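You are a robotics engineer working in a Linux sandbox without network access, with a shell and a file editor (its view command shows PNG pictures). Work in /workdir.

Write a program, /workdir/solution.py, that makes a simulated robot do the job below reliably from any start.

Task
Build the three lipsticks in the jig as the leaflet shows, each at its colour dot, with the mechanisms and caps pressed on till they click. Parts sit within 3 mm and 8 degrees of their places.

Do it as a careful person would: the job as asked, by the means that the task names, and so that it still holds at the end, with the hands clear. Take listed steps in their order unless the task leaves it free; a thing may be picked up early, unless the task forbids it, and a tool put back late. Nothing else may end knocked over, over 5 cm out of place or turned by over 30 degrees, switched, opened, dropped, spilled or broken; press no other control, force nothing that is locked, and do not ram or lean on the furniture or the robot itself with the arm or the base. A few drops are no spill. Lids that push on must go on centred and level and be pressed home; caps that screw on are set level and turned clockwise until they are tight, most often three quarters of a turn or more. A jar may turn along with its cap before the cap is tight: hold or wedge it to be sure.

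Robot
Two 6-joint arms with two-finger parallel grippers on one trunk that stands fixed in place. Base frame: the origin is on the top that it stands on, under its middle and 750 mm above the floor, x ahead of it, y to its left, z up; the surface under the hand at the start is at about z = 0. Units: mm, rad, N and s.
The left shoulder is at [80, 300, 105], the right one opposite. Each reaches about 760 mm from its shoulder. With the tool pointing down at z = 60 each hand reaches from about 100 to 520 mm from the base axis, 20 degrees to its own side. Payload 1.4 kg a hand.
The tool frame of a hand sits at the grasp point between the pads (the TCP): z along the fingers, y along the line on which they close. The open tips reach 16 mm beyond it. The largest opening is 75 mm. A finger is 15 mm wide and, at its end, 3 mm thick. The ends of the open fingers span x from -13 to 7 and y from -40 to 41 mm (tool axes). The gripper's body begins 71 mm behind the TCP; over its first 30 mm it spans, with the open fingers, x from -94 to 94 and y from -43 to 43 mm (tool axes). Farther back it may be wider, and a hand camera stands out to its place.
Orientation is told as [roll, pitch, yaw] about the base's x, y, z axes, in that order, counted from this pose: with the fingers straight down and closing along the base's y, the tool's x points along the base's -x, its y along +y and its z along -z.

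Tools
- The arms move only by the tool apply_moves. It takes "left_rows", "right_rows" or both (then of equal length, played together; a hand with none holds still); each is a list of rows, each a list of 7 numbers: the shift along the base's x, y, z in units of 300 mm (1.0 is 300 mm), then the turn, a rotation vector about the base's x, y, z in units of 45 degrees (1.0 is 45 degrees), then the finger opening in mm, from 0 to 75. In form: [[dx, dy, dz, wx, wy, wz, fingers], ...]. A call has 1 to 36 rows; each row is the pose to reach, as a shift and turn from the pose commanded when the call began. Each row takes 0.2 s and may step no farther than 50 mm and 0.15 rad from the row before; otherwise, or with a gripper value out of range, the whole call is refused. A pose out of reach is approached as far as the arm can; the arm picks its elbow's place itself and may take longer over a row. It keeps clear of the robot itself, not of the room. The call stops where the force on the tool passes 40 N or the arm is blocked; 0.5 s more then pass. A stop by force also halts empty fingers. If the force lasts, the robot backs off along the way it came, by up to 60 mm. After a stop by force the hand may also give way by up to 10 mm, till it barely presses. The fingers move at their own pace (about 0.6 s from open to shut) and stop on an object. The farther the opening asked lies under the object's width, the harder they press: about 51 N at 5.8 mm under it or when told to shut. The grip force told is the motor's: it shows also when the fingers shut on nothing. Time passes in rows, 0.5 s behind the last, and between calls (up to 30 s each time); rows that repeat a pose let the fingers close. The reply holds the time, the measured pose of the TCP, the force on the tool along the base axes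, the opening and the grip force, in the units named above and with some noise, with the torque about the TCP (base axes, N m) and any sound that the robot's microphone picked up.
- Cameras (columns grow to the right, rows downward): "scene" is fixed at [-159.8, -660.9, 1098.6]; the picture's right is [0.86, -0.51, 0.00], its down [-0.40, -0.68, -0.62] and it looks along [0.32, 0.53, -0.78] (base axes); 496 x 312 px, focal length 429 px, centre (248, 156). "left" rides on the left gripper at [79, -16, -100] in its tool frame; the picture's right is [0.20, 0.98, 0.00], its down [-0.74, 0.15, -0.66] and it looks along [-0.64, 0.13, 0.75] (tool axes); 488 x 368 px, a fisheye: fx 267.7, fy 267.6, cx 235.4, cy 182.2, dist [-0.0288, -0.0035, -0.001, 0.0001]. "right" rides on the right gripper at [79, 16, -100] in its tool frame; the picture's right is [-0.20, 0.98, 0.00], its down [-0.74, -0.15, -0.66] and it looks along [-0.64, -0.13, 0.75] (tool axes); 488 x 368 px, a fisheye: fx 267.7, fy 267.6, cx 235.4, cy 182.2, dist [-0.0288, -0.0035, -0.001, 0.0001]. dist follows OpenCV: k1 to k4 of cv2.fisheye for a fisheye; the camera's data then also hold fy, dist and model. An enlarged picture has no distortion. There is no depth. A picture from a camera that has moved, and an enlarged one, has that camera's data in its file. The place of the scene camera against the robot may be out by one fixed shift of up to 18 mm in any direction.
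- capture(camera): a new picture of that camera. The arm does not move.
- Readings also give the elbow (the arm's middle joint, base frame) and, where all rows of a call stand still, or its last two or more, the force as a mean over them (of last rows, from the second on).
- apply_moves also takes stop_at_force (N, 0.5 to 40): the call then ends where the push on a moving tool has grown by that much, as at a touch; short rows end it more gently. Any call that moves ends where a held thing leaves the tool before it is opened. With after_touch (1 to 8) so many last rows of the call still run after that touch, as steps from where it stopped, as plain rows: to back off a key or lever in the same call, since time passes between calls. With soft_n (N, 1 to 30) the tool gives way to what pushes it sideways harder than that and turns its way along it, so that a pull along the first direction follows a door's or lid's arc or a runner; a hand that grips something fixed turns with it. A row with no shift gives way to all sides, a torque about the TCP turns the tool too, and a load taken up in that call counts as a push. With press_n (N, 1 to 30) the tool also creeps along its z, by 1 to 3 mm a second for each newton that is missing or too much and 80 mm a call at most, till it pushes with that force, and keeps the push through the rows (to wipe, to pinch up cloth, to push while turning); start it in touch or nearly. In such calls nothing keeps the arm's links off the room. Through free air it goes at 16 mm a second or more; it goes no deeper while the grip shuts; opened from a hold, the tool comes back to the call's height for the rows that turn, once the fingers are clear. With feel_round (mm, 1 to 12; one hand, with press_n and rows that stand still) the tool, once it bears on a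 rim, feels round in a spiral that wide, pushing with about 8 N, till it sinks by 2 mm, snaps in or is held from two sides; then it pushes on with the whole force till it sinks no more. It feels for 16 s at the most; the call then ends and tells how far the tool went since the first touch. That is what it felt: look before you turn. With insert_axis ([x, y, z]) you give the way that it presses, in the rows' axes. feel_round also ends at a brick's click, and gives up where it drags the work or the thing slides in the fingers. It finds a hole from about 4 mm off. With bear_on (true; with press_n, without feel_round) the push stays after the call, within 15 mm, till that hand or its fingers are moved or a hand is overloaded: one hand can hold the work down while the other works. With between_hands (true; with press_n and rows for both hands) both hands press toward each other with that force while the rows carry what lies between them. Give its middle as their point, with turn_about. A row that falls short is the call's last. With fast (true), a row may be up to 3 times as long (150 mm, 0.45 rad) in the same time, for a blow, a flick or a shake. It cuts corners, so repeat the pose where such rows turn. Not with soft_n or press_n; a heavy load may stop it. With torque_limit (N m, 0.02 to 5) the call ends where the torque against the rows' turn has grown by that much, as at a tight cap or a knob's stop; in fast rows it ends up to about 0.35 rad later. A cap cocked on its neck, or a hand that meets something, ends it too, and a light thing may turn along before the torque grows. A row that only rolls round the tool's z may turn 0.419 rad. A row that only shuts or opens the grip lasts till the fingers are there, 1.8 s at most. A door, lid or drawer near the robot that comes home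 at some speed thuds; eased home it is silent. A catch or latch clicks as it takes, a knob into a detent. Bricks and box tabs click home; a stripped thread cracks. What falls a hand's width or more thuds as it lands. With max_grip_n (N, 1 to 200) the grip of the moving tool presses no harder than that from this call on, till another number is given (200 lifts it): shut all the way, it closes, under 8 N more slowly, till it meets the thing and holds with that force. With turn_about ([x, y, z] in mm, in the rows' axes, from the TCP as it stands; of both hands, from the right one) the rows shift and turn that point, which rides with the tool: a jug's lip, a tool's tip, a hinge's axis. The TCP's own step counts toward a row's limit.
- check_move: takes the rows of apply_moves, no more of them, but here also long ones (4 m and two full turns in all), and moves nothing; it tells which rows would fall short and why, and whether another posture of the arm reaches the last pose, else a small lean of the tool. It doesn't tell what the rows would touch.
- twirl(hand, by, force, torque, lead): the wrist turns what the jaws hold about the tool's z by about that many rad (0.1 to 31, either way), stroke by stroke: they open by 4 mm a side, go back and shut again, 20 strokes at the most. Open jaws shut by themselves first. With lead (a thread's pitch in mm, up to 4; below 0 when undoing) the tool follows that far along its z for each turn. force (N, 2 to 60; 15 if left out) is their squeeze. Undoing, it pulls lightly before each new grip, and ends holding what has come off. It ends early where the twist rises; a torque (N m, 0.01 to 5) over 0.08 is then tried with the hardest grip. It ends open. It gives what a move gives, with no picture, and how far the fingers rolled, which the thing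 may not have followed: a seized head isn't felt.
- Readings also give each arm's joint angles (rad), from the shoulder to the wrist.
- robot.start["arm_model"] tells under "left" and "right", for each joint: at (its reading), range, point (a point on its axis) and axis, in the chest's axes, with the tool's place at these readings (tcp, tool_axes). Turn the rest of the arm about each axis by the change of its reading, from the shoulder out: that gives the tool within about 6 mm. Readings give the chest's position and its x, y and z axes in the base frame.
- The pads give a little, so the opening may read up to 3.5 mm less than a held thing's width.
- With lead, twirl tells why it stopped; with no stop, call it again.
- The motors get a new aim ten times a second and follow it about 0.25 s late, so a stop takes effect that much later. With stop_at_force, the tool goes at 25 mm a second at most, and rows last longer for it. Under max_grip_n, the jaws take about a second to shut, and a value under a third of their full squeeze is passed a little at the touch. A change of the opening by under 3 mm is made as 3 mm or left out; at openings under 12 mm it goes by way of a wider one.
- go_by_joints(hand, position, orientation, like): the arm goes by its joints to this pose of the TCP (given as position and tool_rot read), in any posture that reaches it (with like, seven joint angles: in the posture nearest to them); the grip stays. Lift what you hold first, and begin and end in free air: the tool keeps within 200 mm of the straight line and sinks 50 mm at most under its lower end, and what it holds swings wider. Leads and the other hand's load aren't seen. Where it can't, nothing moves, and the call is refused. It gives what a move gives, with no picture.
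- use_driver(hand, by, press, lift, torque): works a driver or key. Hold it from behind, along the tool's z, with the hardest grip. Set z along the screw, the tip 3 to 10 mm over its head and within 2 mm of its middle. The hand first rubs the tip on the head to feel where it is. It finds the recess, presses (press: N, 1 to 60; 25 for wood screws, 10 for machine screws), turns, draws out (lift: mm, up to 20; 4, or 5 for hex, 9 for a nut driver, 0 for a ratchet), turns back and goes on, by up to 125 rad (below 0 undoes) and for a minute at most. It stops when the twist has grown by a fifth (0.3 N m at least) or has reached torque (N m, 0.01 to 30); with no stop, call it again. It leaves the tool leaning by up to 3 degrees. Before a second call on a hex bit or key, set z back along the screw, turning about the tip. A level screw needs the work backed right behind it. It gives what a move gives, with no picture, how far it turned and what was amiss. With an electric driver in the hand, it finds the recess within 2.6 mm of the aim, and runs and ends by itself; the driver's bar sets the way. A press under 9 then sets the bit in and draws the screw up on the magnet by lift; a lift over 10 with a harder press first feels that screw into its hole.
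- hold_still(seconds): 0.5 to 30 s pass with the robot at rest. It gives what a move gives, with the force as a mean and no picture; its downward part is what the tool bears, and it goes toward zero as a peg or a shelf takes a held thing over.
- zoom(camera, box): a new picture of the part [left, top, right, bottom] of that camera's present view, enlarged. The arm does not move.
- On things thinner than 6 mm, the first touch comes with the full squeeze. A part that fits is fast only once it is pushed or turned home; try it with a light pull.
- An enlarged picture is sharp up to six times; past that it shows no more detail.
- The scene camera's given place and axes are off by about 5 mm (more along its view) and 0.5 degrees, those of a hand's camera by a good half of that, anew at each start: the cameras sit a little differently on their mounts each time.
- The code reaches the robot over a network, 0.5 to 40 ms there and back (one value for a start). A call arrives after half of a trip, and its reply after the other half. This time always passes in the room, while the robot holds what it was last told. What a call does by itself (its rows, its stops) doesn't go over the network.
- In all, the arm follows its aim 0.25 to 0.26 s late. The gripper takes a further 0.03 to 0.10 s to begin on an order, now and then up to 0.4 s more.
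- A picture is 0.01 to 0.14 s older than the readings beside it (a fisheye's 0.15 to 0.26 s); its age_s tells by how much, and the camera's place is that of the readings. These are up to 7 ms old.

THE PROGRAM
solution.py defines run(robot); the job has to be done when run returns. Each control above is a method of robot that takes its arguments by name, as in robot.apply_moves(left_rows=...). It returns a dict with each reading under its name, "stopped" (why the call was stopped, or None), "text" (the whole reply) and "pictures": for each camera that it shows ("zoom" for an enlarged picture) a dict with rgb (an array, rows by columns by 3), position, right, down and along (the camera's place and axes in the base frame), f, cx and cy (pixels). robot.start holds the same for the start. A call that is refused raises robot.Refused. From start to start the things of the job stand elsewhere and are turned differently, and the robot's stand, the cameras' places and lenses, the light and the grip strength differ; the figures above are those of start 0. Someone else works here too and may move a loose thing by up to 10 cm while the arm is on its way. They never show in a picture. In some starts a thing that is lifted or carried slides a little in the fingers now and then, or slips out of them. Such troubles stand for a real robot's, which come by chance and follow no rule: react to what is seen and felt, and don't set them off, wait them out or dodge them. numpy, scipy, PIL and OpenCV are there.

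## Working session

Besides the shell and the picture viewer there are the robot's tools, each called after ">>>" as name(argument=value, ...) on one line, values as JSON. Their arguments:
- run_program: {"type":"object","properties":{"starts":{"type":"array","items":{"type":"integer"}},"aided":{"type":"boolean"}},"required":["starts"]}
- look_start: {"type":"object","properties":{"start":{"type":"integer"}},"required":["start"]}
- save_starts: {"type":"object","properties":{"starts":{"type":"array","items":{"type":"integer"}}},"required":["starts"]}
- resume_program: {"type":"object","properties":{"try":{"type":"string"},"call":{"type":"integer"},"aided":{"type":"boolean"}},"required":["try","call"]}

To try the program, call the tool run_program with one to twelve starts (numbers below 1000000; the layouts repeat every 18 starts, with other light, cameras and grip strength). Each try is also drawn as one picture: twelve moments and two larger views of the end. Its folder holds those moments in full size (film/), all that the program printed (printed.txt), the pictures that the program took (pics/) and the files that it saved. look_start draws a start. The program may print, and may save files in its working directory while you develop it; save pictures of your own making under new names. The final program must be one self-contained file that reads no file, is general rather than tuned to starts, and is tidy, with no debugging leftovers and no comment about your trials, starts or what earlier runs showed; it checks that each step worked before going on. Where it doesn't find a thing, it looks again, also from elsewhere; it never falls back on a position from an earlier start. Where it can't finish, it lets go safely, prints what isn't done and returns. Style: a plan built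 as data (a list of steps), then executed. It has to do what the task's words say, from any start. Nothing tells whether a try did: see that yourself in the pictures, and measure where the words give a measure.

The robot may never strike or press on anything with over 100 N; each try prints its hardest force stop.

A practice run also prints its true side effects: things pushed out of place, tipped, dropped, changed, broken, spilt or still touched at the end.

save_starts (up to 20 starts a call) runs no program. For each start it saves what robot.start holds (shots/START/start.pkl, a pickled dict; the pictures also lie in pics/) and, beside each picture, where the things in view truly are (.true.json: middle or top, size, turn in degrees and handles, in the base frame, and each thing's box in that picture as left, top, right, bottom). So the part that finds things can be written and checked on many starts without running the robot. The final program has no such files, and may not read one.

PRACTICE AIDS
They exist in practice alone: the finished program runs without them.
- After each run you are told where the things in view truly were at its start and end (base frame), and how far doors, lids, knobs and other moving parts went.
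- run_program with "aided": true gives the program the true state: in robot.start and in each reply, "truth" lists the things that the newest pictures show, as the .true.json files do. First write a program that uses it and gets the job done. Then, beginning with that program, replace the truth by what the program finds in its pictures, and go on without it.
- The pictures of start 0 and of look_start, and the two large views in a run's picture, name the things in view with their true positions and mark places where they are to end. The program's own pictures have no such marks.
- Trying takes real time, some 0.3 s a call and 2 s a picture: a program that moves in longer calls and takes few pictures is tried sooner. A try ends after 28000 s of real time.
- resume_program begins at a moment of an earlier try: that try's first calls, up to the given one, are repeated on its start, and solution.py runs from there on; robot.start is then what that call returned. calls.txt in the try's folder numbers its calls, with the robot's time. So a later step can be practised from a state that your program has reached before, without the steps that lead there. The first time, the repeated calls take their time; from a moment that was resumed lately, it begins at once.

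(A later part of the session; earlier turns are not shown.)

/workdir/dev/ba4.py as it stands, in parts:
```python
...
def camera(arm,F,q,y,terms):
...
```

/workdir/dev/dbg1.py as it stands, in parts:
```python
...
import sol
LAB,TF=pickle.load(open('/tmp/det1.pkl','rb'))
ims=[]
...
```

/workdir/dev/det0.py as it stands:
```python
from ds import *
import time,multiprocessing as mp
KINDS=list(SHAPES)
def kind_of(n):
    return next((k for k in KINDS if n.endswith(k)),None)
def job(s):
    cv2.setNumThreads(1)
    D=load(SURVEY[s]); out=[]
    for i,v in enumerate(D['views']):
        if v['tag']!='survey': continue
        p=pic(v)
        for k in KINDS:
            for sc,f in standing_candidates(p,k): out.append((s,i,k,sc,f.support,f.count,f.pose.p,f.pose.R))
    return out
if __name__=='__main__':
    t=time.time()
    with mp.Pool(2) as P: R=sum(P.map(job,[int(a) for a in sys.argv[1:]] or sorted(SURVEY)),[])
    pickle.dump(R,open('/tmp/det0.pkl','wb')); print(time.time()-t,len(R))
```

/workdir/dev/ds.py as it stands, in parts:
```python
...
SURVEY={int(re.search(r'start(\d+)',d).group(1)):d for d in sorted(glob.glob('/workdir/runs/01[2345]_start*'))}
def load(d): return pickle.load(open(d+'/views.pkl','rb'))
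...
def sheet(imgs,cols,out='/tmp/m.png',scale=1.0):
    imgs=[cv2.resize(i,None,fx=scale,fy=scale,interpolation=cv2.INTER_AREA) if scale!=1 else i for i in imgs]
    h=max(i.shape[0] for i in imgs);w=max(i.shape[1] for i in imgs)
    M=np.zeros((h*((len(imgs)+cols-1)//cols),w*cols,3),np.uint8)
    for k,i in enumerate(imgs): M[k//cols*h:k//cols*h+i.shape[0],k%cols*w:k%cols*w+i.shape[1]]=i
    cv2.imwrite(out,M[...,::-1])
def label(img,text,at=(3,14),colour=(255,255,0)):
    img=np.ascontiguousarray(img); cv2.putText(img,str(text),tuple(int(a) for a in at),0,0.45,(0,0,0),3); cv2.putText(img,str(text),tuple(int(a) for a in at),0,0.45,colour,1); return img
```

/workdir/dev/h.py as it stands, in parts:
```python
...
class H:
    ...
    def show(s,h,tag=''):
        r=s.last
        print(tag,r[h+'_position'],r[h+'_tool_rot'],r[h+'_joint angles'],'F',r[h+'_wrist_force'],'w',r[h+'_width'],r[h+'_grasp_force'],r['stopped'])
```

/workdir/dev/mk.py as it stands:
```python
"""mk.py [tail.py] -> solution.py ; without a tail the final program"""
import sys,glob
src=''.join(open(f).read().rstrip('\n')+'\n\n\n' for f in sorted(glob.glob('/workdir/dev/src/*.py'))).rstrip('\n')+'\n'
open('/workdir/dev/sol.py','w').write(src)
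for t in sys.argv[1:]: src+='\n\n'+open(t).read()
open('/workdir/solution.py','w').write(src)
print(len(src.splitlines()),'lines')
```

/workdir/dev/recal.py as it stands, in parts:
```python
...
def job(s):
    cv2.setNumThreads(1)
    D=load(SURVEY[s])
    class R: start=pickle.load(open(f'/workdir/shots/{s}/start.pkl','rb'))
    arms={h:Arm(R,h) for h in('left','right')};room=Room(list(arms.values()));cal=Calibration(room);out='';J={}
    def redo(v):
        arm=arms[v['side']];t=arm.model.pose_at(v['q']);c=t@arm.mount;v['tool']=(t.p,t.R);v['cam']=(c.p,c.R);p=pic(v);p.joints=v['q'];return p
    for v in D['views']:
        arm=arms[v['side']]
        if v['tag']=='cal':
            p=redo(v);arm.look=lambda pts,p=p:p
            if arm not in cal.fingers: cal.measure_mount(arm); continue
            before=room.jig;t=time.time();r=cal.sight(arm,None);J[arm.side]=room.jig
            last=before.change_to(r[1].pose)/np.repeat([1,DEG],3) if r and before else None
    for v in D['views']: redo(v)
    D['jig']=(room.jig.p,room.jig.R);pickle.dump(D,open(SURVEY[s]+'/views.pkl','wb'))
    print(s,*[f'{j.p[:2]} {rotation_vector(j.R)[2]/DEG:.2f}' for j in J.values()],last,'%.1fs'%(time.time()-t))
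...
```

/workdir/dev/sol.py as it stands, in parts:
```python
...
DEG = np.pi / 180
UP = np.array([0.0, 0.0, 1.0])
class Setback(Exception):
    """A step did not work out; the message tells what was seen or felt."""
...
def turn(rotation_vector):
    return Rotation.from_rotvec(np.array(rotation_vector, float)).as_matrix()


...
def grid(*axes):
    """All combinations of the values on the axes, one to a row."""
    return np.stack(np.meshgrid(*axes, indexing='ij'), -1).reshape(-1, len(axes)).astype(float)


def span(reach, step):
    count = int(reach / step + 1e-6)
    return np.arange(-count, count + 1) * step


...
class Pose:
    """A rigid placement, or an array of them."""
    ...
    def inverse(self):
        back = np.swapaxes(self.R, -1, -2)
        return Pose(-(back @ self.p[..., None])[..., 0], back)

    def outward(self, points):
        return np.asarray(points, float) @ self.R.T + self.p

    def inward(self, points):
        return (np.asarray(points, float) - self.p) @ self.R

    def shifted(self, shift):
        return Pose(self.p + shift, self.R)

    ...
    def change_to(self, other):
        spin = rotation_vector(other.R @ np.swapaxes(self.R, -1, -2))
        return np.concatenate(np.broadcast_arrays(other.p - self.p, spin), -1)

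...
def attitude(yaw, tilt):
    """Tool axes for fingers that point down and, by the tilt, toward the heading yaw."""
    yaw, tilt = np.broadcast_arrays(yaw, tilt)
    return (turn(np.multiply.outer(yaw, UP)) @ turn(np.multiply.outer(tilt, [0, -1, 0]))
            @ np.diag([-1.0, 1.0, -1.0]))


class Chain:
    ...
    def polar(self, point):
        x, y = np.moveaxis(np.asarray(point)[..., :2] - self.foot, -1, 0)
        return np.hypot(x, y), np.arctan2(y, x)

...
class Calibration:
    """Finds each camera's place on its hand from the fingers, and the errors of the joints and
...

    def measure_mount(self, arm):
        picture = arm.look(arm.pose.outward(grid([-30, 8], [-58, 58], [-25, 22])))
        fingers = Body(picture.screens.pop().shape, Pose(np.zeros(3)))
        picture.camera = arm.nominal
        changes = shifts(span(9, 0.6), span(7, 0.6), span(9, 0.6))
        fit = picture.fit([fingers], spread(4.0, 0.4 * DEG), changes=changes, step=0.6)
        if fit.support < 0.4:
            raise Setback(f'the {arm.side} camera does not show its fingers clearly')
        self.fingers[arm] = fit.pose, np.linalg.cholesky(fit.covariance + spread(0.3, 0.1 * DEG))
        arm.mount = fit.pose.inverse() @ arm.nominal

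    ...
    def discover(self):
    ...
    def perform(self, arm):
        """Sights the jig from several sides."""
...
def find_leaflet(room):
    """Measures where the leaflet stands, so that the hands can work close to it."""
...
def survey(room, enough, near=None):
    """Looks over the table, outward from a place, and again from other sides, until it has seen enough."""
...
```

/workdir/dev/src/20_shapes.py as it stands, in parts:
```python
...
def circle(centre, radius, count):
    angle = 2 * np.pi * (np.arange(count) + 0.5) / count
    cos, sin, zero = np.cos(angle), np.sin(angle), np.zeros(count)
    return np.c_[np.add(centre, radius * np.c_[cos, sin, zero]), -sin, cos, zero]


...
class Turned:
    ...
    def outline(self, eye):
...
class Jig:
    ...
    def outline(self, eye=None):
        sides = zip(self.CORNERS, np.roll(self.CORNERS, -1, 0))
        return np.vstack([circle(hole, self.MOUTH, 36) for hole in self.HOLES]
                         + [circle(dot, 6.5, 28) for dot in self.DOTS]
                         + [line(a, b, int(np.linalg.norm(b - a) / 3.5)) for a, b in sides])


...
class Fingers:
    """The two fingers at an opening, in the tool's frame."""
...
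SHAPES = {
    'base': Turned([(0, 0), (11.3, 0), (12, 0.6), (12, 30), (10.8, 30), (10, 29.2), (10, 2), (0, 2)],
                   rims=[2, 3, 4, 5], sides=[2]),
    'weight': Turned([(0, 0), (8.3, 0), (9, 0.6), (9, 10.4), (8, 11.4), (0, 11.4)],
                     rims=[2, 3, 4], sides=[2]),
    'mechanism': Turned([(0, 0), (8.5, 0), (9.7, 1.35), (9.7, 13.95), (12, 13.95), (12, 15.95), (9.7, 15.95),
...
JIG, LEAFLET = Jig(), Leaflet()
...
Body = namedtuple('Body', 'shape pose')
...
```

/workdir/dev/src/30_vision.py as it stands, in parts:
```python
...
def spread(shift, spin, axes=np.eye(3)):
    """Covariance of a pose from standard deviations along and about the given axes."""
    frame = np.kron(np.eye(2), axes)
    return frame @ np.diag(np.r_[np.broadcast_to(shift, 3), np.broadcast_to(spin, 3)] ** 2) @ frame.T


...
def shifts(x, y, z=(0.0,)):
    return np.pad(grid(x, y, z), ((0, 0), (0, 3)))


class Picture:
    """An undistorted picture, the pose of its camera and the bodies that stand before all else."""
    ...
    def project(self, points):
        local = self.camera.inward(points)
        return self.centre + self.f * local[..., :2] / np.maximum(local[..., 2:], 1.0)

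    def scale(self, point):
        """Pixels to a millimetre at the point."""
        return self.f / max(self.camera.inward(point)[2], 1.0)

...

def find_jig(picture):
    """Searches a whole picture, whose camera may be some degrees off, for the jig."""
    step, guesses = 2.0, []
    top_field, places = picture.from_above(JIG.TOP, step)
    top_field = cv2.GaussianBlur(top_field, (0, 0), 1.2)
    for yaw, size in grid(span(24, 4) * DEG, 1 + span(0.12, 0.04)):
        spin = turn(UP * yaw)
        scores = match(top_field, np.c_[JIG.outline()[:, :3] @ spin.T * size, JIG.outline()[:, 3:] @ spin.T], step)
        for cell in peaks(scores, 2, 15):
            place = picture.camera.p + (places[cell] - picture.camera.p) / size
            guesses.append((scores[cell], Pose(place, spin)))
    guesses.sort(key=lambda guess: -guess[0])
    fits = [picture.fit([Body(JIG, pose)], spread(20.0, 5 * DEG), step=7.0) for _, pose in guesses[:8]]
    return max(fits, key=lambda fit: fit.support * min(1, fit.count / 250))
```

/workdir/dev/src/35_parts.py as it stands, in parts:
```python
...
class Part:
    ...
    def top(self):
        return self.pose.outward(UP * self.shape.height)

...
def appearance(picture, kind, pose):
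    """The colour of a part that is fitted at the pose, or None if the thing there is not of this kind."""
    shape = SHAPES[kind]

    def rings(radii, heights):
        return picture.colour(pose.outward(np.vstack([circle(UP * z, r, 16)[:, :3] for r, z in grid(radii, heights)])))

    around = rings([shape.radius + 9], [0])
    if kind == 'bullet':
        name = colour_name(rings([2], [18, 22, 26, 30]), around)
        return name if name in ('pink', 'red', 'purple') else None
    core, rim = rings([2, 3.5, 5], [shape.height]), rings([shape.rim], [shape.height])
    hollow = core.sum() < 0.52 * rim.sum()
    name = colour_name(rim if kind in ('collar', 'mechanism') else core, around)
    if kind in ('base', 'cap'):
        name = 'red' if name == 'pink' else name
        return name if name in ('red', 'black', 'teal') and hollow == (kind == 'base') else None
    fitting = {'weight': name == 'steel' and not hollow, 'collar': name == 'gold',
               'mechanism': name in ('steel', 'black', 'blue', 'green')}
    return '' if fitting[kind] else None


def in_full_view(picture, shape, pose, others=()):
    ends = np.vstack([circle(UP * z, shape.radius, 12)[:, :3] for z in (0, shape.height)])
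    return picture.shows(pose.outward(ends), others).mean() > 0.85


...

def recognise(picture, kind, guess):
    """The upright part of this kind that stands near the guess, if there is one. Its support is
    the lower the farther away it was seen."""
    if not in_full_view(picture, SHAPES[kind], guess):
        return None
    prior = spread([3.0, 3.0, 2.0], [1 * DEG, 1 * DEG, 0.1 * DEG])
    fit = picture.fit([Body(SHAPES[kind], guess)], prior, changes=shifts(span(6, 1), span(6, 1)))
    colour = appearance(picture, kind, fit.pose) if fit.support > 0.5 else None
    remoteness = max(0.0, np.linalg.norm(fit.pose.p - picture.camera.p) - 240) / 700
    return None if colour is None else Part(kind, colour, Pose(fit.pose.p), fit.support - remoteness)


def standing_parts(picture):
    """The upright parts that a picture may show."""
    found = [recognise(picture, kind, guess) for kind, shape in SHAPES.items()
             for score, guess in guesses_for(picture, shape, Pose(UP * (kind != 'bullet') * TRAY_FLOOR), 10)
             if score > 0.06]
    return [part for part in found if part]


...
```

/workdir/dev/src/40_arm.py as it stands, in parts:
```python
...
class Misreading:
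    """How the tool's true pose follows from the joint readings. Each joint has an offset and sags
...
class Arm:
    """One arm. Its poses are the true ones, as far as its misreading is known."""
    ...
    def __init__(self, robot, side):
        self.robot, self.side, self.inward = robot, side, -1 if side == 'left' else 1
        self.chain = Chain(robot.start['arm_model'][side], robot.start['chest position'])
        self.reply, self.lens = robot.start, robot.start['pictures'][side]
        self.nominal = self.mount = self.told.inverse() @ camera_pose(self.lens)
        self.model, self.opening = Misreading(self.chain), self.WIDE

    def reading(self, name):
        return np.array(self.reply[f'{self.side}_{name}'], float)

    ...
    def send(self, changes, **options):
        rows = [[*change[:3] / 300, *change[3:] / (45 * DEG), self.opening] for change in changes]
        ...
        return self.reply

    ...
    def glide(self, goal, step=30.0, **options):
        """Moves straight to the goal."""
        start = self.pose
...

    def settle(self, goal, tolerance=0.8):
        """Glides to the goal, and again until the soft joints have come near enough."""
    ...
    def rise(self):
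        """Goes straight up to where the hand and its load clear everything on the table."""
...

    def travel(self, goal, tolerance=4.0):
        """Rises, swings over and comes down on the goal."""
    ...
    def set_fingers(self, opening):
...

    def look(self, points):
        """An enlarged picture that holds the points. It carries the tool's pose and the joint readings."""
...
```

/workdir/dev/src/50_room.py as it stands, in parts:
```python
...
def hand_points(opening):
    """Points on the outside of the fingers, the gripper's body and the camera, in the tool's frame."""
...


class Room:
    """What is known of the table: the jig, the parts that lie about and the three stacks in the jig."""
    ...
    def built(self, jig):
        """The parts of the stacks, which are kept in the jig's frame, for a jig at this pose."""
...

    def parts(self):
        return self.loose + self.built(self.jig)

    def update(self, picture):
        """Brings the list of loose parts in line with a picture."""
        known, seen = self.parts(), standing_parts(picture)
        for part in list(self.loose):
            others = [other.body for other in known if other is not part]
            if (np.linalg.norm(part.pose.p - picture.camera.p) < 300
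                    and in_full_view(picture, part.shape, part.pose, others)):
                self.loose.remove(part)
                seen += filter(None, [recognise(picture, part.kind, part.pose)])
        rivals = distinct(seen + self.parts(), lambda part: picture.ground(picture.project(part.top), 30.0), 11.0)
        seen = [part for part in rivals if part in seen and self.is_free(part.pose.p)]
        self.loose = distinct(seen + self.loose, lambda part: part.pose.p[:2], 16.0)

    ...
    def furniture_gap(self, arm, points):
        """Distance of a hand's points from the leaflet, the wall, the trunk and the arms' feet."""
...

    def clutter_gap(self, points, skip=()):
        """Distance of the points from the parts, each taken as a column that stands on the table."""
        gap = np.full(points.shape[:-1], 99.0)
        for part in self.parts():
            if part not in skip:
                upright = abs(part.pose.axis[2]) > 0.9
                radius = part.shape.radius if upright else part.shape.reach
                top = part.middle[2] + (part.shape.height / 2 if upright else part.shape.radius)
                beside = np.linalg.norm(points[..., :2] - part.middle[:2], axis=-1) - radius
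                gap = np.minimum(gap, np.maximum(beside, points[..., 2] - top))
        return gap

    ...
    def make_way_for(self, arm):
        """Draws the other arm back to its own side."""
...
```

View /tmp/m.png

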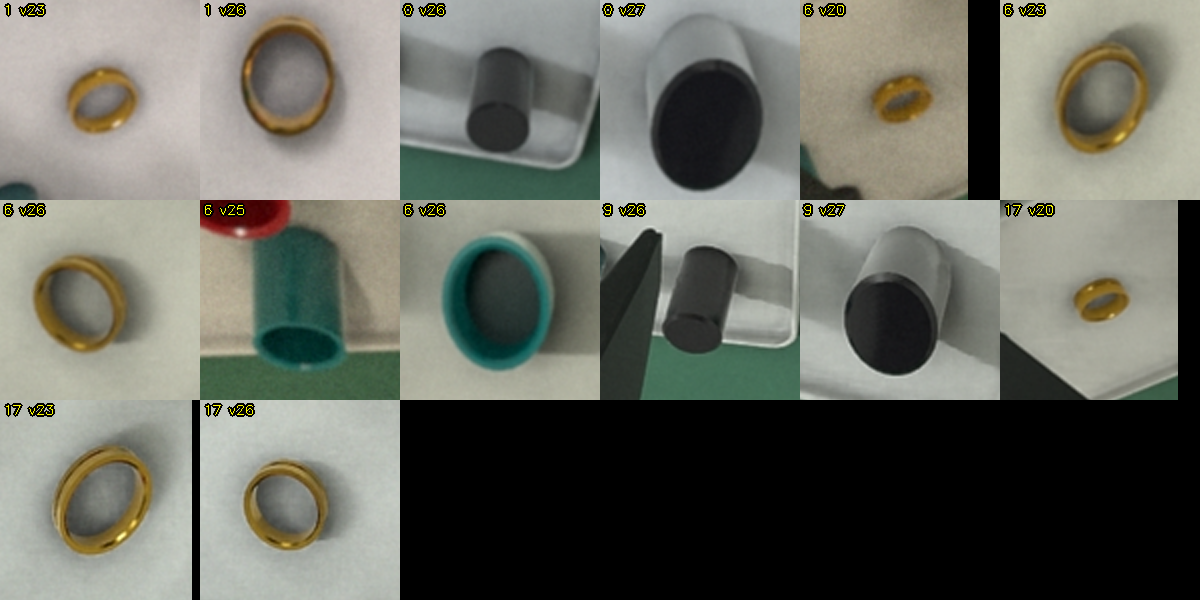

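```bash
cd /workdir && python - <<'E'
def sub(f,a,b,n=1):
    s=open(f).read(); assert s.count(a)>=1,(f,a); open(f,'w').write(s.replace(a,b,n))
f='dev/src/35_parts.py'
s=open(f).read()
a=s.index("def recognise"); b=s.index("def standing_parts")
s=s[:a]+'''def fit_standing(picture, shape, guess, reach=6.0, others=()):
    """Fits a part that stands upright within reach of the guess."""
    prior = spread([3.0, 3.0, 2.0], [1 * DEG, 1 * DEG, 0.1 * DEG])
    return picture.fit([Body(shape, guess)], prior, others, shifts(span(reach, 0.75), span(reach, 0.75)), step=1.0)


def recognise(picture, kind, guess):
    """The upright part of this kind that stands near the guess, if there is one. Its support is
    the lower the farther away it was seen."""
    if not in_full_view(picture, SHAPES[kind], guess):
        return None
    fit = fit_standing(picture, SHAPES[kind], guess)
    colour = appearance(picture, kind, fit.pose) if fit.support > 0.5 else None
    remoteness = max(0.0, np.linalg.norm(fit.pose.p - picture.camera.p) - 240) / 700
    return None if colour is None else Part(kind, colour, Pose(fit.pose.p), fit.support - remoteness)


'''+s[b:]
open(f,'w').write(s)
sub('dev/src/50_room.py','''                    and in_full_view(picture, part.shape, part.pose, others)):
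                self.loose.remove(part)
                seen += filter(None, [recognise(picture, part.kind, part.pose)])
''','''                    and in_full_view(picture, part.shape, part.pose, others)
                    and fit_standing(picture, part.shape, part.pose, 10.0).support < 0.33):
                self.loose.remove(part)
''')
E
cat > dev/src/70_handling.py <<'E'
# ---------------------------------------------------------------- handling

# How each kind of part is gripped and put in: its width at the fingers, the length that they leave
# bare at its foot, and the heights of its foot over the jig's top when it enters, is let go and rests.
Fitting = namedtuple('Fitting', 'width bare entry release rest clicks')
FITTINGS = {
    'base': Fitting(24.0, 14.5, 0.0, -12.0, -12.0, False),
    'weight': Fitting(18.0, 4.0, 18.0, 15.0, -10.0, False),
    'mechanism': Fitting(16.8, 33.0, 18.0, 4.0, 4.0, True),
    'bullet': Fitting(11.6, 21.0, 58.0, 39.0, 26.0, False),
    'collar': Fitting(24.0, 2.5, 63.0, 20.0, 20.0, False),
    'cap': Fitting(24.0, 13.0, 63.0, 29.0, 29.0, True),
}
PLAY = 18.0


def hold_for(kind, tilts):
    """The tool's poses in a part's frame when it grips the part at these tilts."""
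    R = attitude(0.0, tilts)
    height = FITTINGS[kind].bare + 5.6 * np.sin(np.abs(tilts)) + np.cos(tilts)
    return Pose(np.multiply.outer(height, UP) - R @ Fingers.PINCH, R)


def best_heading(room, arm, kind, holds, pose, skip=()):
    """For each hold, the turn about its own axis at which the arm is best placed to have a part at
    the pose: the part's pose so turned, and the cost, which is infinite where none will do."""
    swings = span(100, 10) * DEG
    own = np.arctan2(holds.R[:, 0, 1], holds.R[:, 1, 1])
    headings = arm.chain.polar(pose.p)[1] + swings + own[:, None]
    R = turn(headings.reshape(-1, 1) * UP)
    parts = Pose(np.broadcast_to(pose.p, (len(R), 3)), pose.R @ R)
    tools = parts @ holds[np.repeat(np.arange(len(own)), len(swings))]
    points = (tools[:, None] @ Pose(hand_points(FITTINGS[kind].width + PLAY))).p
    sight = pose.p + ((tools @ arm.mount).p - pose.p)[:, None] * np.linspace(0.1, 0.9, 25)[:, None]
    margin = np.minimum(arm.margin(tools), arm.margin(tools.shifted(UP * 50)))
    clutter, furniture = room.clutter_gap(points, skip).min(-1), room.furniture_gap(arm, points).min(-1)
    cost = (np.tile(swings / (60 * DEG), len(own)) ** 2 + 3 * np.clip(1 - margin / 0.25, 0, 1) ** 2
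            + 8 * np.clip(1 - clutter / 14, 0, 1) ** 2 + 8 * np.clip(1 - furniture / 35, 0, 1) ** 2
            + 4 * np.clip(1 - room.clutter_gap(sight, skip).min(-1) / 14, 0, 1.5) ** 2
            + (arm.chain.polar(tools.p)[0] / 450) ** 4)
    cost = np.where((margin > 0.03) & (clutter > 2) & (furniture > 6), cost, np.inf).reshape(len(own), -1)
    best = np.argmin(cost, 1)
    return parts[best + len(swings) * np.arange(len(own))], cost.min(1)


Grasp = namedtuple('Grasp', 'cost arm part stance hold')


def plan_grasp(room, part, seat):
    """The best way for either arm to take a part so that it can then bring it to the seat."""
    tilts, options = np.arange(5, 41, 5) * DEG, []
    holds = hold_for(part.kind, tilts)
    for arm in room.arms:
        stances, cost = best_heading(room, arm, part.kind, holds, part.pose, [part])
        cost = cost + ((tilts - 8 * DEG) / (20 * DEG)) ** 2
        cost = cost + best_heading(room, arm, part.kind, holds, seat, room.built_at(seat))[1]
        best = np.argmin(cost)
        options.append(Grasp(cost[best], arm, part, stances[best], holds[best]))
    return min(options, key=lambda grasp: grasp.cost)


def close_up(arm, *bodies):
    """A picture that the bodies just fill."""
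    return arm.look(np.vstack([pose.outward(circle(UP * z, shape.radius + 5, 8)[:, :3])
                               for shape, pose in bodies for z in (-4, shape.height + 3)]))


def measure_load(arm, picture, loose=False):
    """Measures how the part sits in the fingers; loose if it may have slid or swung in them."""
    pose = picture.tool @ arm.load.pose
    pinch = picture.tool.outward(Fingers.PINCH)
    axes = np.c_[np.cross(picture.tool.R[:, 1], pose.axis), picture.tool.R[:, 1], pose.axis]
    ahead, along, pitch = grid(span(3, 0.75), span(9 if loose else 3, 0.75), span(12 if loose else 3, 1.5) * DEG).T
    spins = np.outer(pitch, axes[:, 1])
    changes = np.c_[np.outer(ahead, axes[:, 0]) + np.outer(along, axes[:, 2]) + np.cross(spins, pose.p - pinch), spins]
    prior = spread([3.0, 1.0, 3.0], np.array([1.0, 4.0, 0.1]) * DEG, axes)
    fit = picture.fit([Body(arm.load.shape, pose)], prior, changes=changes, step=0.9)
    if fit.support < 0.35:
        raise Setback(f'the {arm.load} does not show in the fingers as it should')
    arm.load.pose = picture.tool.inverse() @ fit.pose
    return fit.pose


def pick(room, grasp):
    """Takes a part, and leaves it as the arm's load with its pose in the tool's frame."""
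    _, arm, part, stance, hold = grasp
    fitting = FITTINGS[part.kind]
    room.make_way_for(arm)
    arm.opening = fitting.width + PLAY
    arm.travel((stance @ hold).shifted(UP * max(0.0, 68 - stance.p[2] - fitting.bare)))
    picture = arm.look(stance.outward(grid([-45, 45], [-55, 55], [0, 45])))
    fit = fit_standing(picture, part.shape, stance, 13.0)
    if fit.support < 0.4 or appearance(picture, part.kind, fit.pose) != part.colour:
        room.loose.remove(part)
        room.update(picture)
        raise Setback(f'the {part} is not where it was seen')
    stance = Pose(fit.pose.p, stance.R)
    for lift in (part.shape.height + 3 - fitting.bare, 2.0, 0.0):
        arm.settle((stance @ hold).shifted(UP * lift))
        picture = close_up(arm, Body(part.shape, stance))
        fit = fit_standing(picture, part.shape, stance, 3.0)
        if fit.support < 0.35:
            raise Setback(f'the {part} has gone from under the fingers')
        stance = Pose(fit.pose.p, stance.R)
    room.loose.remove(part)
    arm.load = Part(part.kind, part.colour, picture.tool.inverse() @ stance)
    arm.load.pose.p[1] = 0.0
    if abs(arm.set_fingers(0.0) + 1.5 - fitting.width) > 2.5:
        raise Setback(f'the fingers did not close on the {part}')
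    arm.glide(arm.pose.shifted(UP * 15))
    measure_load(arm, close_up(arm, Body(part.shape, arm.pose @ arm.load.pose)), loose=True)


def line_up(room, arm, hole):
    """Brings the load to just over its seat. Returns the jig's pose as seen from there, and the
    pose at which the load's foot would be level with the jig's top."""
    kind, jig = arm.load.kind, room.jig
    entry, hold = FITTINGS[kind].entry, arm.load.pose.inverse()
    seat = jig @ Pose(JIG.HOLES[hole] + UP * FITTINGS[kind].release)
    stances, cost = best_heading(room, arm, kind, hold[None], seat, room.built_at(seat))
    if cost[0] == np.inf:
        raise Setback(f'the {arm.load} sits in the fingers so that it cannot reach its seat')
    level = Pose(JIG.HOLES[hole], jig.R.T @ stances[0].R)

    def move(height, travel=False):
        goal = jig @ level.shifted(UP * height) @ arm.load.pose.inverse()
        arm.travel(goal) if travel else arm.settle(goal, 0.4)

    move(entry + 25, travel=True)
    held = measure_load(arm, close_up(arm, Body(arm.load.shape, arm.pose @ arm.load.pose)), loose=True)
    picture = arm.look(jig.outward(JIG.HOLES[hole] + grid([-40, 32], [-85, 85], [0, entry])))
    fit = picture.fit([Body(JIG, jig)] + [part.body for part in room.built(jig)], spread(5.0, 0.7 * DEG),
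                      [Body(arm.load.shape, held)], shifts(span(12, 1.5), span(12, 1.5), span(6, 2)), step=2.5)
    if fit.support < 0.35:
        raise Setback('the jig does not show as it should')
    jig = fit.pose
    for _ in range(6):
        move(entry + 4)
        target = [Body(part.shape, jig @ part.pose) for part in room.stacks[hole]] or [Body(JIG, jig)]
        below = Body(SHAPES['collar'], jig @ level.shifted(UP * (entry - 15)))
        picture = close_up(arm, Body(arm.load.shape, arm.pose @ arm.load.pose), below)
        held = measure_load(arm, picture)
        fit = picture.fit(target, spread(1.5, 0.1 * DEG), [Body(arm.load.shape, held)],
                          shifts(span(3, 0.5), span(3, 0.5)), step=0.8)
        jig = fit.pose @ target[0].pose.inverse() @ jig
        miss = (jig @ level).inward(held.p)
        if np.hypot(*miss[:2]) < 0.5:
            break
    return jig, level


def insert(room, arm, hole):
    """Puts the load in its place on a stack and lets go of it."""
    part, fitting = arm.load, FITTINGS[arm.load.kind]
    jig, level = line_up(room, arm, hole)

    def goal(height):
        return jig @ level.shifted(UP * height) @ part.pose.inverse()

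    def height():
        return jig.inward(arm.pose.outward(part.pose.p))[2]

    arm.glide(goal(fitting.release), step=4.0, stop_at_force=14)
    if fitting.clicks:
        arm.send(np.zeros((10, 6)), press_n=28, insert_axis=list(-jig.axis))
    if height() > fitting.release + 2:
        raise Setback(f'the {part} sticks {height() - fitting.release:.0f} mm short of its place')
    arm.set_fingers(fitting.width + PLAY)
    arm.load = None
    room.stacks[hole].append(Part(part.kind, part.colour, Pose(JIG.HOLES[hole] + UP * fitting.rest)))
    close_up(arm, Body(part.shape, jig @ level.shifted(UP * fitting.rest)), Body(part.shape, jig @ level.shifted(UP * fitting.release)))
    arm.rise()
E
cat > dev/src/80_job.py <<'E'
# ---------------------------------------------------------------- the job

Step = namedtuple('Step', 'kind colour dot')
BULLETS = {'red': 'pink', 'black': 'red', 'teal': 'purple'}
PLAN = [Step(kind, {'base': dot, 'cap': dot, 'bullet': bullet}.get(kind, ''), dot)
        for kind in ('base', 'weight', 'mechanism', 'bullet', 'collar', 'cap') for dot, bullet in BULLETS.items()]


def fitting_parts(room, step):
    return [part for part in room.loose if (part.kind, part.colour) == (step.kind, step.colour)]


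def all_found(room, steps):
    return all(len(fitting_parts(room, step)) >= sum(other[:2] == step[:2] for other in steps) for step in steps)


def prepare(room):
    calibration = Calibration(room)
    calibration.discover()
    for arm in room.arms:
        calibration.perform(arm)
    find_leaflet(room)
    survey(room, lambda: all_found(room, PLAN))


def carry_out(room, step):
    hole = room.holes[step.dot]
    seat = room.jig @ Pose(JIG.HOLES[hole] + UP * FITTINGS[step.kind].release)
    grasp = min((plan_grasp(room, part, seat) for part in fitting_parts(room, step)), key=lambda grasp: grasp.cost)
    if grasp.cost == np.inf:
        raise Setback(f'neither arm can bring the {grasp.part} to the jig')
    pick(room, grasp)
    insert(room, grasp.arm, hole)
E
python - <<'E'
def sub(f,a,b,n=1):
    s=open(f).read(); assert s.count(a)>=1,(f,a); open(f,'w').write(s.replace(a,b,n))
f='/workdir/dev/src/50_room.py'
sub(f,'''    def parts(self):
''','''    def built_at(self, seat):
        return [part for part in self.built(self.jig) if np.linalg.norm((part.pose.p - seat.p)[:2]) < 10]

    def parts(self):
''')
sub(f,"            if part not in skip:\n","            if all(np.linalg.norm(part.pose.p - other.pose.p) > 1 for other in skip):\n")
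sub('/workdir/dev/src/40_arm.py',"self.model, self.opening = Misreading(self.chain), self.WIDE","self.model, self.opening, self.load = Misreading(self.chain), self.WIDE, None")
E
cat > dev/tail_rec.py <<'E'
# ---- development only: recording
import pickle, time as _time, re as _re, os as _os, traceback as _tb
np.set_printoptions(suppress=True, precision=2, linewidth=200)
_VIEWS, _TAG, _LAST, _N = [], [''], {}, [0]
def log(*a, **k): print(*a, file=open('log.txt', 'a'))
class _Spy:
    def __init__(s, robot): s.r, s.start, s.Refused = robot, robot.start, robot.Refused
    def __getattr__(s, name):
        def call(**kw):
            _N[0] += 1
            out = getattr(s.r, name)(**kw); _LAST[name] = out
            if out.get('truth'): _LAST['truth'] = out['truth']
            if name != 'zoom': open('texts.txt', 'a').write(f'#{_N[0]} {name} {[(k, v) for k, v in kw.items() if "rows" not in k]}\n{out["text"]}\n')
            return out
        return call
_look = Arm.look
def _rec_look(self, points):
    pic = _look(self, points)
    r = _LAST['zoom']; d = r['pictures']['zoom']
    pic.index = len(_VIEWS)
    pic.rgb = d['rgb']
    _VIEWS.append(dict(side=self.side, f=d['f'], cx=d['cx'], cy=d['cy'], png=cv2.imencode('.png', d['rgb'])[1], cam=(pic.camera.p, pic.camera.R), call=_N[0],
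                       tool=(pic.tool.p, pic.tool.R), q=pic.joints, width=float(self.reading('width')), truth=r.get('truth'), tag=_TAG[0], fits=[]))
    return pic
Arm.look = _rec_look
def _name(shape): return next((k for k, v in SHAPES.items() if v is shape), type(shape).__name__)
_fit = Picture.fit
def _rec_fit(self, bodies, prior, others=(), changes=None, step=1.5):
    import sys
    f = _fit(self, bodies, prior, others, changes, step)
    who = sys._getframe(1).f_code.co_name
    if who == 'fit_standing': who = sys._getframe(2).f_code.co_name
    if who not in ('recognise', 'update', 'find_jig', '<listcomp>', '<genexpr>', 'measure_mount') and hasattr(self, 'index'):
        move = f.pose @ bodies[0].pose.inverse()
        pack = lambda bs: [(_name(s), p.p.copy(), p.R.copy()) for s, p in bs]
        _VIEWS[self.index]['fits'].append(dict(who=who, before=pack(bodies), after=pack([Body(s, move @ p) for s, p in bodies]), others=pack(others), prior=prior, support=f.support, cov=f.covariance))
        c = bodies[0].pose.change_to(f.pose)
        log(f'    v{self.index} {who} {_name(bodies[0].shape)} sup {f.support:.2f} n {f.count} px/mm {self.scale(f.pose.p):.1f} moved', c[:3], c[3:] / DEG, 'sd', np.sqrt(np.diag(f.covariance))[:3])
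    return f
Picture.fit = _rec_fit
_send = Arm.send
def _rec_send(self, changes, **options):
    before = self.pose
    r = _send(self, changes, **options)
    c = before.change_to(self.pose)
    extra = ' '.join(l for l in r['text'].splitlines() if _re.search('sound|heard|click|thud|felt|slid|slip|left the', l, _re.I))
    if np.linalg.norm(changes[-1][:3]) < 60 or r['stopped'] or extra:
        log(f'  #{_N[0]} {self.side[0]} x{len(changes)} ask', changes[-1][:3], 'got', c[:3], 'F', self.reading('wrist_force'), 'w', self.reading('width'), options or '', r['stopped'] or '', extra[:200])
    return r
Arm.send = _rec_send
def _save(**more):
    pickle.dump(dict(views=_VIEWS, **more), open('views.pkl', 'wb'))
class _Dump(pickle.Pickler):
    def persistent_id(s, o):
        if isinstance(o, _Spy): return 'robot'
        if isinstance(o, type) and o.__name__ in globals() and globals()[o.__name__] is o and o.__module__ == Pose.__module__: return 'class ' + o.__name__
class _Load(pickle.Unpickler):
    def persistent_load(s, k): return s.robot if k == 'robot' else globals()[k[6:]]
def _checkpoint(room, k):
    replies = [(a.reply, a.lens) for a in room.arms]
    for a in room.arms: a.reply, a.lens = None, dict(a.lens, rgb=np.zeros(a.lens['rgb'].shape[:2] + (0,)))
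    _Dump(open(f'ck{k:02d}.pkl', 'wb')).dump((room, _N[0]))
    for a, (r, l) in zip(room.arms, replies): a.reply, a.lens = r, l
def _restore(robot, path):
    u = _Load(open(path, 'rb')); u.robot = robot
    room, _N[0] = u.load()
    for a in room.arms: a.reply = robot.start
    return room
E
cat > dev/tail_go.py <<'E'
def run(robot):
    robot = _Spy(robot)
    try:
        if RESUME:
            room, first = _restore(robot, f'/workdir/runs/{RESUME[0]}/ck{RESUME[1]:02d}.pkl'), RESUME[1]
        else:
            room, first = Room([Arm(robot, side) for side in ('left', 'right')]), 0
            _TAG[0] = 'prepare'
            prepare(room)
            log('holes', room.holes, 'leaflet', room.leaflet and room.leaflet.p, [(str(p), p.pose.p.round(), round(p.support, 2)) for p in room.loose])
        for k, step in list(enumerate(PLAN))[first:LAST]:
            _checkpoint(room, k)
            _TAG[0] = f'{k} {step.kind}'
            log(f'STEP {k} {step} at call {_N[0]}')
            for attempt in range(2):
                try:
                    carry_out(room, step); break
                except Setback as e:
                    log('SETBACK', e); print('SETBACK', k, e)
                    if any(a.load for a in room.arms) or attempt: return
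                    if not fitting_parts(room, step): survey(room, lambda: fitting_parts(room, step), room.jig.p)
    except Exception:
        _tb.print_exc()
    finally:
        _save()
E
echo "RESUME, LAST = None, 18" > /tmp/cfg.py; python dev/mk.py dev/tail_rec.py /tmp/cfg.py dev/tail_go.py
```

```text
1314 lines
```

```bash
cd /workdir/dev && cat > plan0.py <<'E'
from ds import *
import pickle,time
LAB,TF=pickle.load(open('/tmp/det1.pkl','rb'))
from det0 import kind_of
class R_:
    def __init__(s,k): s.start=pickle.load(open(f'/workdir/shots/{k}/start.pkl','rb'))
def make(s):
    D=load(SURVEY[s]);A,b,T=TF[s];r=R_(s);room=Room([Arm(r,k) for k in('left','right')]);room.jig=Pose(*D['jig'])
    L=[v for v in D['views'] if v['tag']=='leaflet']
    if L:
        picture=pic(L[0]);usual=room.jig@LEAFLET.USUAL
        x, y, yaw = grid(span(44, 4), span(40, 4), span(12, 2) * DEG).T
        prior = spread([20, 20, 3], np.array([0.5, 3, 4]) * DEG)
        room.leaflet = max((picture.fit([Body(LEAFLET, usual.shifted([0, aside, 0]))], prior,changes=np.c_[x, y, np.zeros((len(x), 3)), yaw], step=8.0) for aside in (-80, 0, 80)),key=lambda fit: fit.support).pose
    for n,p in T:
        k=kind_of(n);room.loose.append(Part(k,n.split()[0] if k in('base','cap','bullet') else '',Pose(np.r_[A@p+b,0 if k=='bullet' else 4])))
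    room.holes=dict(red=0,black=1,teal=2)
    return room
if __name__=='__main__':
  for s in range(18):
    room=make(s);out=[];t=time.time()
    for step in PLAN:
        hole=room.holes[step.dot];seat=room.jig@Pose(JIG.HOLES[hole]+UP*FITTINGS[step.kind].release)
        c=[plan_grasp(room,p,seat) for p in fitting_parts(room,step)]
        if c:
            g=min(c,key=lambda g:g.cost);room.loose.remove(g.part)
            out.append('%s%d:%.0f'%(g.arm.side[0],round(np.degrees(np.arccos(-g.hold.R[2,2]))),g.cost))
        else: out.append('?')
        room.stacks[hole].append(Part(step.kind,step.colour,Pose(JIG.HOLES[hole]+UP*FITTINGS[step.kind].rest)))
    print(s,*out,'%.0fs'%(time.time()-t))
E
export OMP_NUM_THREADS=1 OPENBLAS_NUM_THREADS=1; python plan0.py
```

```text
0 l5:0 l10:1 l10:1 r10:1 r10:0 r10:0 r10:1 r10:1 r10:1 l10:1 l15:1 r10:0 l10:0 r10:1 r10:0 l10:1 l10:1 l15:1 4s
1 l10:0 l5:0 l10:0 l10:0 l10:0 l10:1 l10:0 l10:0 l10:1 l10:0 l5:8 l10:0 l10:0 l15:0 l10:1 l10:0 l10:1 l10:0 4s
2 l5:1 l10:1 l15:2 r10:1 r5:0 r5:0 r10:1 r10:1 r10:0 r10:1 r10:0 r10:1 r10:1 r10:0 l20:2 l10:1 l15:1 l20:2 4s
3 l5:0 l10:1 l10:1 l15:2 r10:1 r10:1 r20:2 r15:1 r10:1 l10:1 l10:1 l10:1 l15:0 r15:1 r10:1 l10:0 l10:1 l10:1 4s
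4 l5:1 l10:1 l15:2 r5:1 r5:0 r5:0 r10:1 r10:0 r10:0 r15:1 l15:2 l5:inf r10:1 r10:0 l20:2 l10:1 l15:1 l20:2 4s
5 l10:1 l10:1 l15:2 r10:0 r10:0 r10:0 r10:1 r10:1 r10:0 r10:1 r10:1 l20:3 r10:1 r10:0 l20:2 l10:1 l15:1 l20:2 4s
6 l5:1 l10:1 l15:2 r10:1 r10:0 r10:0 r10:1 r10:1 r10:0 r10:1 r10:0 r20:2 r10:1 r10:0 l20:2 l10:1 l15:1 l20:2 5s
7 l5:0 l10:0 l5:1 r15:1 r10:1 r5:1 r15:1 r10:1 r10:1 l5:1 l10:1 r15:1 l10:0 r10:1 r10:1 l10:0 l10:1 l10:1 5s
8 l5:1 l5:1 l5:1 r15:1 r10:1 r5:1 r15:1 r10:1 r10:1 l10:1 l10:1 l15:2 l10:0 r10:1 r10:1 l10:0 l10:1 l10:1 4s
9 l10:0 l10:0 l5:1 r15:1 r10:1 r5:1 r15:1 r10:1 r10:1 l10:0 l10:1 l15:4 l10:0 r10:1 r10:1 l5:1 l10:1 l10:1 5s
10 l5:0 l5:0 l5:1 r15:1 r10:1 r10:0 r15:1 r10:1 r10:1 l10:1 l10:1 l15:1 l10:0 r10:1 r10:1 l10:0 l10:1 l10:1 5s
11 l10:1 l10:1 l15:2 r5:1 r5:1 r10:1 r10:1 r10:0 r10:0 l15:1 l15:1 r10:0 r10:1 r10:0 l20:2 l10:1 l15:2 l20:2 4s
12 l5:0 l5:0 l10:0 l10:0 l10:0 l10:0 l10:0 l10:1 l10:1 l5:5 l10:0 l10:0 l10:0 l10:0 l10:1 l10:0 l5:0 l10:0 4s
13 r10:1 r10:0 r10:1 r5:0 r10:0 r10:0 r10:0 r10:0 r10:1 r10:0 r10:1 r10:0 r10:0 r10:0 r15:1 r10:1 r15:1 r10:1 4s
14 l5:0 l5:0 l5:1 r10:1 r5:1 r10:1 r15:1 r10:1 r10:1 l15:1 r10:1 l15:1 l10:0 r10:1 r10:0 l10:0 l10:0 l10:1 4s
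15 l10:1 l10:1 l15:2 r10:1 r10:1 r10:1 r10:1 r10:0 r10:0 r10:1 r10:1 r10:1 r10:1 r10:0 l20:2 l10:1 l15:1 l20:2 4s
16 l5:0 l5:1 l10:0 l10:1 l10:1 l10:1 l15:1 l20:2 l25:3 l5:2 l15:1 l5:inf l15:0 l10:1 l15:2 l10:0 l10:0 l10:0 5s
17 l10:1 l10:1 l15:2 r5:1 r5:0 r5:0 r10:1 r10:0 r10:0 r35:4 l40:9 r10:0 r10:1 r10:0 l20:2 l10:1 l15:1 l20:2 4s
```

>>> run_program(starts=[7], aided=true)

```text
start 7: the program ran to its end; ended at 177 s after 103 calls; force stops 0; side effects: lip base is still touched; picture: runs/016_start7/film.png
truly, at the start (base frame, mm): red lipstick base middle [249.0, 255.0, 19.0], turned -81.0 degrees; steel weight middle [255.0, -187.0, 10.0], turned -89.0 degrees; pink dummy bullet middle [340.0, 46.0, 20.0], turned 75.0 degrees; gold collar middle [309.0, 264.0, 9.0], turned -81.0 degrees; black lipstick base middle [258.0, 199.0, 19.0], turned -81.0 degrees; steel weight middle [256.0, -243.0, 10.0], turned -89.0 degrees; red dummy bullet middle [339.0, 88.0, 20.0], turned 145.0 degrees; gold collar middle [315.0, -186.0, 9.0], turned -89.0 degrees; teal lipstick base middle [240.0, 310.0, 19.0], turned -81.0 degrees; steel weight middle [257.0, -299.0, 10.0], turned -89.0 degrees; purple dummy bullet middle [90.0, -11.0, 20.0], turned -21.0 degrees; gold collar middle [317.0, -298.0, 9.0], turned -89.0 degrees; silver mechanism middle [375.0, -185.0, 31.0], turned -89.0 degrees; red lipstick cap middle [377.0, 218.0, 24.0], turned -81.0 degrees; silver mechanism middle [376.0, -241.0, 31.0], turned -89.0 degrees; black lipstick cap middle [359.0, 329.0, 24.0], turned -81.0 degrees
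truly, at the end (base frame, mm): red lipstick base middle [279.0, 96.0, 27.0], turned -130.0 degrees; steel weight middle [255.0, -187.0, 10.0], turned -89.0 degrees; pink dummy bullet middle [340.0, 46.0, 20.0], turned 75.0 degrees; gold collar middle [309.0, 264.0, 9.0], turned -81.0 degrees; black lipstick base middle [258.0, 199.0, 19.0], turned -81.0 degrees; steel weight middle [256.0, -243.0, 10.0], turned -89.0 degrees; red dummy bullet middle [339.0, 88.0, 20.0], turned 145.0 degrees; gold collar middle [315.0, -186.0, 9.0], turned -89.0 degrees; teal lipstick base middle [240.0, 310.0, 19.0], turned -81.0 degrees; steel weight middle [257.0, -299.0, 10.0], turned -89.0 degrees; purple dummy bullet middle [90.0, -11.0, 20.0], turned -21.0 degrees; gold collar middle [317.0, -298.0, 9.0], turned -89.0 degrees; silver mechanism middle [375.0, -185.0, 31.0], turned -89.0 degrees; red lipstick cap middle [377.0, 218.0, 24.0], turned -81.0 degrees; silver mechanism middle [376.0, -241.0, 31.0], turned -89.0 degrees; black lipstick cap middle [359.0, 329.0, 24.0], turned -81.0 degrees
SETBACK 0 the red base sticks 3 mm short of its place
```

```bash
cd /workdir && cat > dev/show.py <<'E'
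"""show.py run v1 v2 ... : recorded views with their fits drawn"""
from ds import *
def shape(n): return SHAPES.get(n) or {'Jig':JIG,'Leaflet':LEAFLET}[n]
def bodies(L): return [Body(shape(n),Pose(p,R)) for n,p,R in L]
def render(D,i,plain=False):
    v=D['views'][i];p=pic(v);im=p.rgb.copy()
    for f,c in zip([] if plain else v.get('fits',[]),[(255,255,0),(0,255,255),(255,0,255)]*9):
        for u in p.project(p.outline(bodies(f['after']),bodies(f['others']))[:,:3]): cv2.circle(im,tuple(int(x) for x in u),1,c,-1)
    return label(im,f"v{i} {v['tag']} "+' '.join('%.2f'%f['support'] for f in v.get('fits',[])))
def folder(r): return glob.glob(f'/workdir/runs/{r}*')[0]
if __name__=='__main__':
    D=load(folder(sys.argv[1]));ids=[]
    for a in sys.argv[2:]:
        ids+=list(range(int(a.split(':')[0]),int(a.split(':')[1])+1)) if ':' in a else [int(a)]
    n=len(ids);sheet([render(D,i) for i in ids],min(n,3 if n<7 else 4),scale=1.0 if n<4 else 0.8 if n<7 else 0.65)
E
sed -n '/^holes/,$p' runs/016_start7/log.txt | cut -c1-230; tail -22 runs/016_start7/texts.txt | cut -c1-400
```

```text
holes {'teal': np.int64(2), 'black': np.int64(1), 'red': np.int64(0)} leaflet [469.39  27.92  -0.45] [('teal cap', array([369., 273.,   4.]), np.float64(0.84)), ('black cap', array([362., 328.,   3.]), np.float64(0.75)), ('mechani
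STEP 0 Step(kind='base', colour='red', dot='red') at call 70
  #72 l x3 ask [ -2.17   2.4  -54.01] got [ -1.67   2.68 -55.29] F [0.  0.  0.8] w 42.0   
    v29 pick base sup 0.78 n 236 px/mm 2.8 moved [-0.15  0.69 -0.28] [ 0.23  0.15 -0.  ] sd [0.16 0.09 0.26]
  #74 l x3 ask [ -0.4    0.41 -31.6 ] got [  1.44  -0.11 -31.41] F [ 1.9 -0.7  0.8] w 42.0   
  #75 l x2 ask [-1.3   0.51 -0.1 ] got [-1.37  0.61 -1.41] F [ 1.5 -0.4  1. ] w 42.0   
  #76 l x2 ask [ 0.1  -0.09  1.3 ] got [-1.02  1.32  0.9 ] F [0.1 0.1 0.6] w 42.0   
  #77 l x2 ask [ 1.1  -1.39  0.4 ] got [ 2.17 -1.52  1.95] F [ 0.4  1.8 -0.9] w 42.0   
    v30 pick base sup 0.82 n 236 px/mm 9.2 moved [ 0.19 -1.23  1.27] [ 0.04  0.05 -0.  ] sd [0.07 0.03 0.09]
  #79 l x2 ask [ -1.21  -1.07 -16.8 ] got [ -1.79  -0.84 -16.35] F [ 0.1  0.8 -0.7] w 42.0   
  #80 l x2 ask [ 0.89 -0.27 -0.4 ] got [ 0.13 -0.19 -1.44] F [-0.9 -0.4 -0.5] w 42.0   
  #81 l x2 ask [ 0.79 -0.07  1.  ] got [0.3  0.09 0.02] F [0.  0.4 0.2] w 42.0   
  #82 l x2 ask [ 0.49 -0.17  1.  ] got [ 1.07 -1.32  1.53] F [-0.6 -1.3 -0.8] w 42.0   
    v31 pick base sup 0.81 n 236 px/mm 9.1 moved [-0.1  -0.76  0.26] [-0.05  0.07  0.  ] sd [0.07 0.03 0.07]
  #84 l x2 ask [-0.75  0.39 -2.24] got [ 1.1   0.72 -0.17] F [ 0.4 -0.2  0.3] w 42.0   
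  #85 l x2 ask [-1.85 -0.31 -2.04] got [-2.33 -0.02 -2.94] F [ 0.3 -0.4  0.2] w 42.0   
  #86 l x2 ask [ 0.55 -0.31  0.86] got [ 0.19 -0.41  0.29] F [ 0.2 -0.5 -0.1] w 42.0   
    v32 pick base sup 0.78 n 236 px/mm 9.1 moved [-0.1   0.82  0.07] [-0.01  0.04  0.  ] sd [0.08 0.04 0.08]
  #88 l x3 ask [0. 0. 0.] got [0.38 0.34 0.4 ] F [ 0.2  0.3 -0.5] w 22.8   
  #89 l x2 ask [ 0.31 -0.01 15.1 ] got [-0.24 -0.72 12.74] F [-0.2  0.7 -0.8] w 22.8   
    v33 measure_load base sup 0.78 n 187 px/mm 9.0 moved [ 1.13  0.25 -1.1 ] [ 0.26 -0.57 -0.  ] sd [0.06 0.04 0.07]
    v34 measure_load base sup 0.79 n 187 px/mm 9.1 moved [-0.06  0.06  0.12] [0. 0. 0.] sd [0.06 0.04 0.07]
    v35 line_up Jig sup 0.92 n 296 px/mm 1.9 moved [-0.51 -1.05  0.44] [0.11 0.19 0.17] sd [0.07 0.09 0.14]
  #96 l x2 ask [ -1.54  -0.28 -20.69] got [ -1.17   0.19 -21.11] F [-0.1 -0.9  0.2] w 22.8   
  #97 l x2 ask [-0.04 -0.38  0.41] got [0. 0. 0.] F [0.  0.1 0.3] w 22.8   
  #98 l x2 ask [-0.04 -0.38  0.41] got [ 0.51  0.09 -1.16] F [ 0.  -0.2 -0.1] w 22.8   
  #99 l x2 ask [-0.54 -0.48  1.61] got [-1.5   0.41  0.73] F [0.1 0.  0.2] w 22.8   
    v36 measure_load base sup 0.76 n 187 px/mm 7.9 moved [-0.04  0.03  0.06] [-0.02  0.04  0.  ] sd [0.06 0.04 0.07]
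    v36 line_up Jig sup 0.88 n 47 px/mm 6.7 moved [0.28 0.17 0.57] [-0.08  0.08  0.1 ] sd [0.1  0.04 0.15]
  #101 l x2 ask [ 1.2  -0.71  1.22] got [ 1.28 -0.69  1.12] F [-0.8  0.3 -0.3] w 22.8   
    v37 measure_load base sup 0.73 n 188 px/mm 7.7 moved [-0.02  0.04  0.08] [-0.02  0.03  0.  ] sd [0.06 0.05 0.07]
    v37 line_up Jig sup 0.91 n 49 px/mm 6.5 moved [0.16 0.28 0.06] [-0.01  0.06  0.02] sd [0.09 0.04 0.14]
  #103 l x5 ask [ -0.28   0.17 -15.98] got [  0.32  -0.46 -13.1 ] F [-0.4  0.1  1.1] w 22.8 {'stop_at_force': 14}  
SETBACK the red base sticks 3 mm short of its place
chest axes: [[1.0, 0.0, 0.0], [0.0, 1.0, 0.0], [0.0, 0.0, 1.0]]
#103 apply_moves [('stop_at_force', 14)]
clock: 176.5
left_position: [277.9, 100.6, 43.4]
left_tool_rot: [-0.03, -0.045, -0.716]
left_wrist_force: [-0.4, 0.1, 1.1]
left_moment: [0.03, 0.01, 0.01]
left_width: 22.8
left_grasp_force: 58.8
left_joint angles: [0.724, 0.258, 0.0, 1.855, 0.983, 1.541, 0.009]
left_elbow: [125.0, 242.1, 359.9]
right_position: [221.5, -434.7, 184.1]
right_tool_rot: [-0.019, -0.258, -0.665]
right_wrist_force: [0.8, -1.0, -0.7]
right_moment: [-0.01, 0.01, 0.02]
right_width: 75.0
right_grasp_force: 0.0
right_joint angles: [-0.681, -0.274, 0.0, 1.81, 1.347, 1.587, -0.016]
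right_elbow: [20.0, -268.0, 359.0]
left joints allow a turn about the tool's z of: [2.094, -2.094]
chest position: [-0.2, 0.1, 104.9]
chest axes: [[1.0, 0.0, 0.0], [0.0, 1.0, 0.0], [0.0, 0.0, 1.0]]
```

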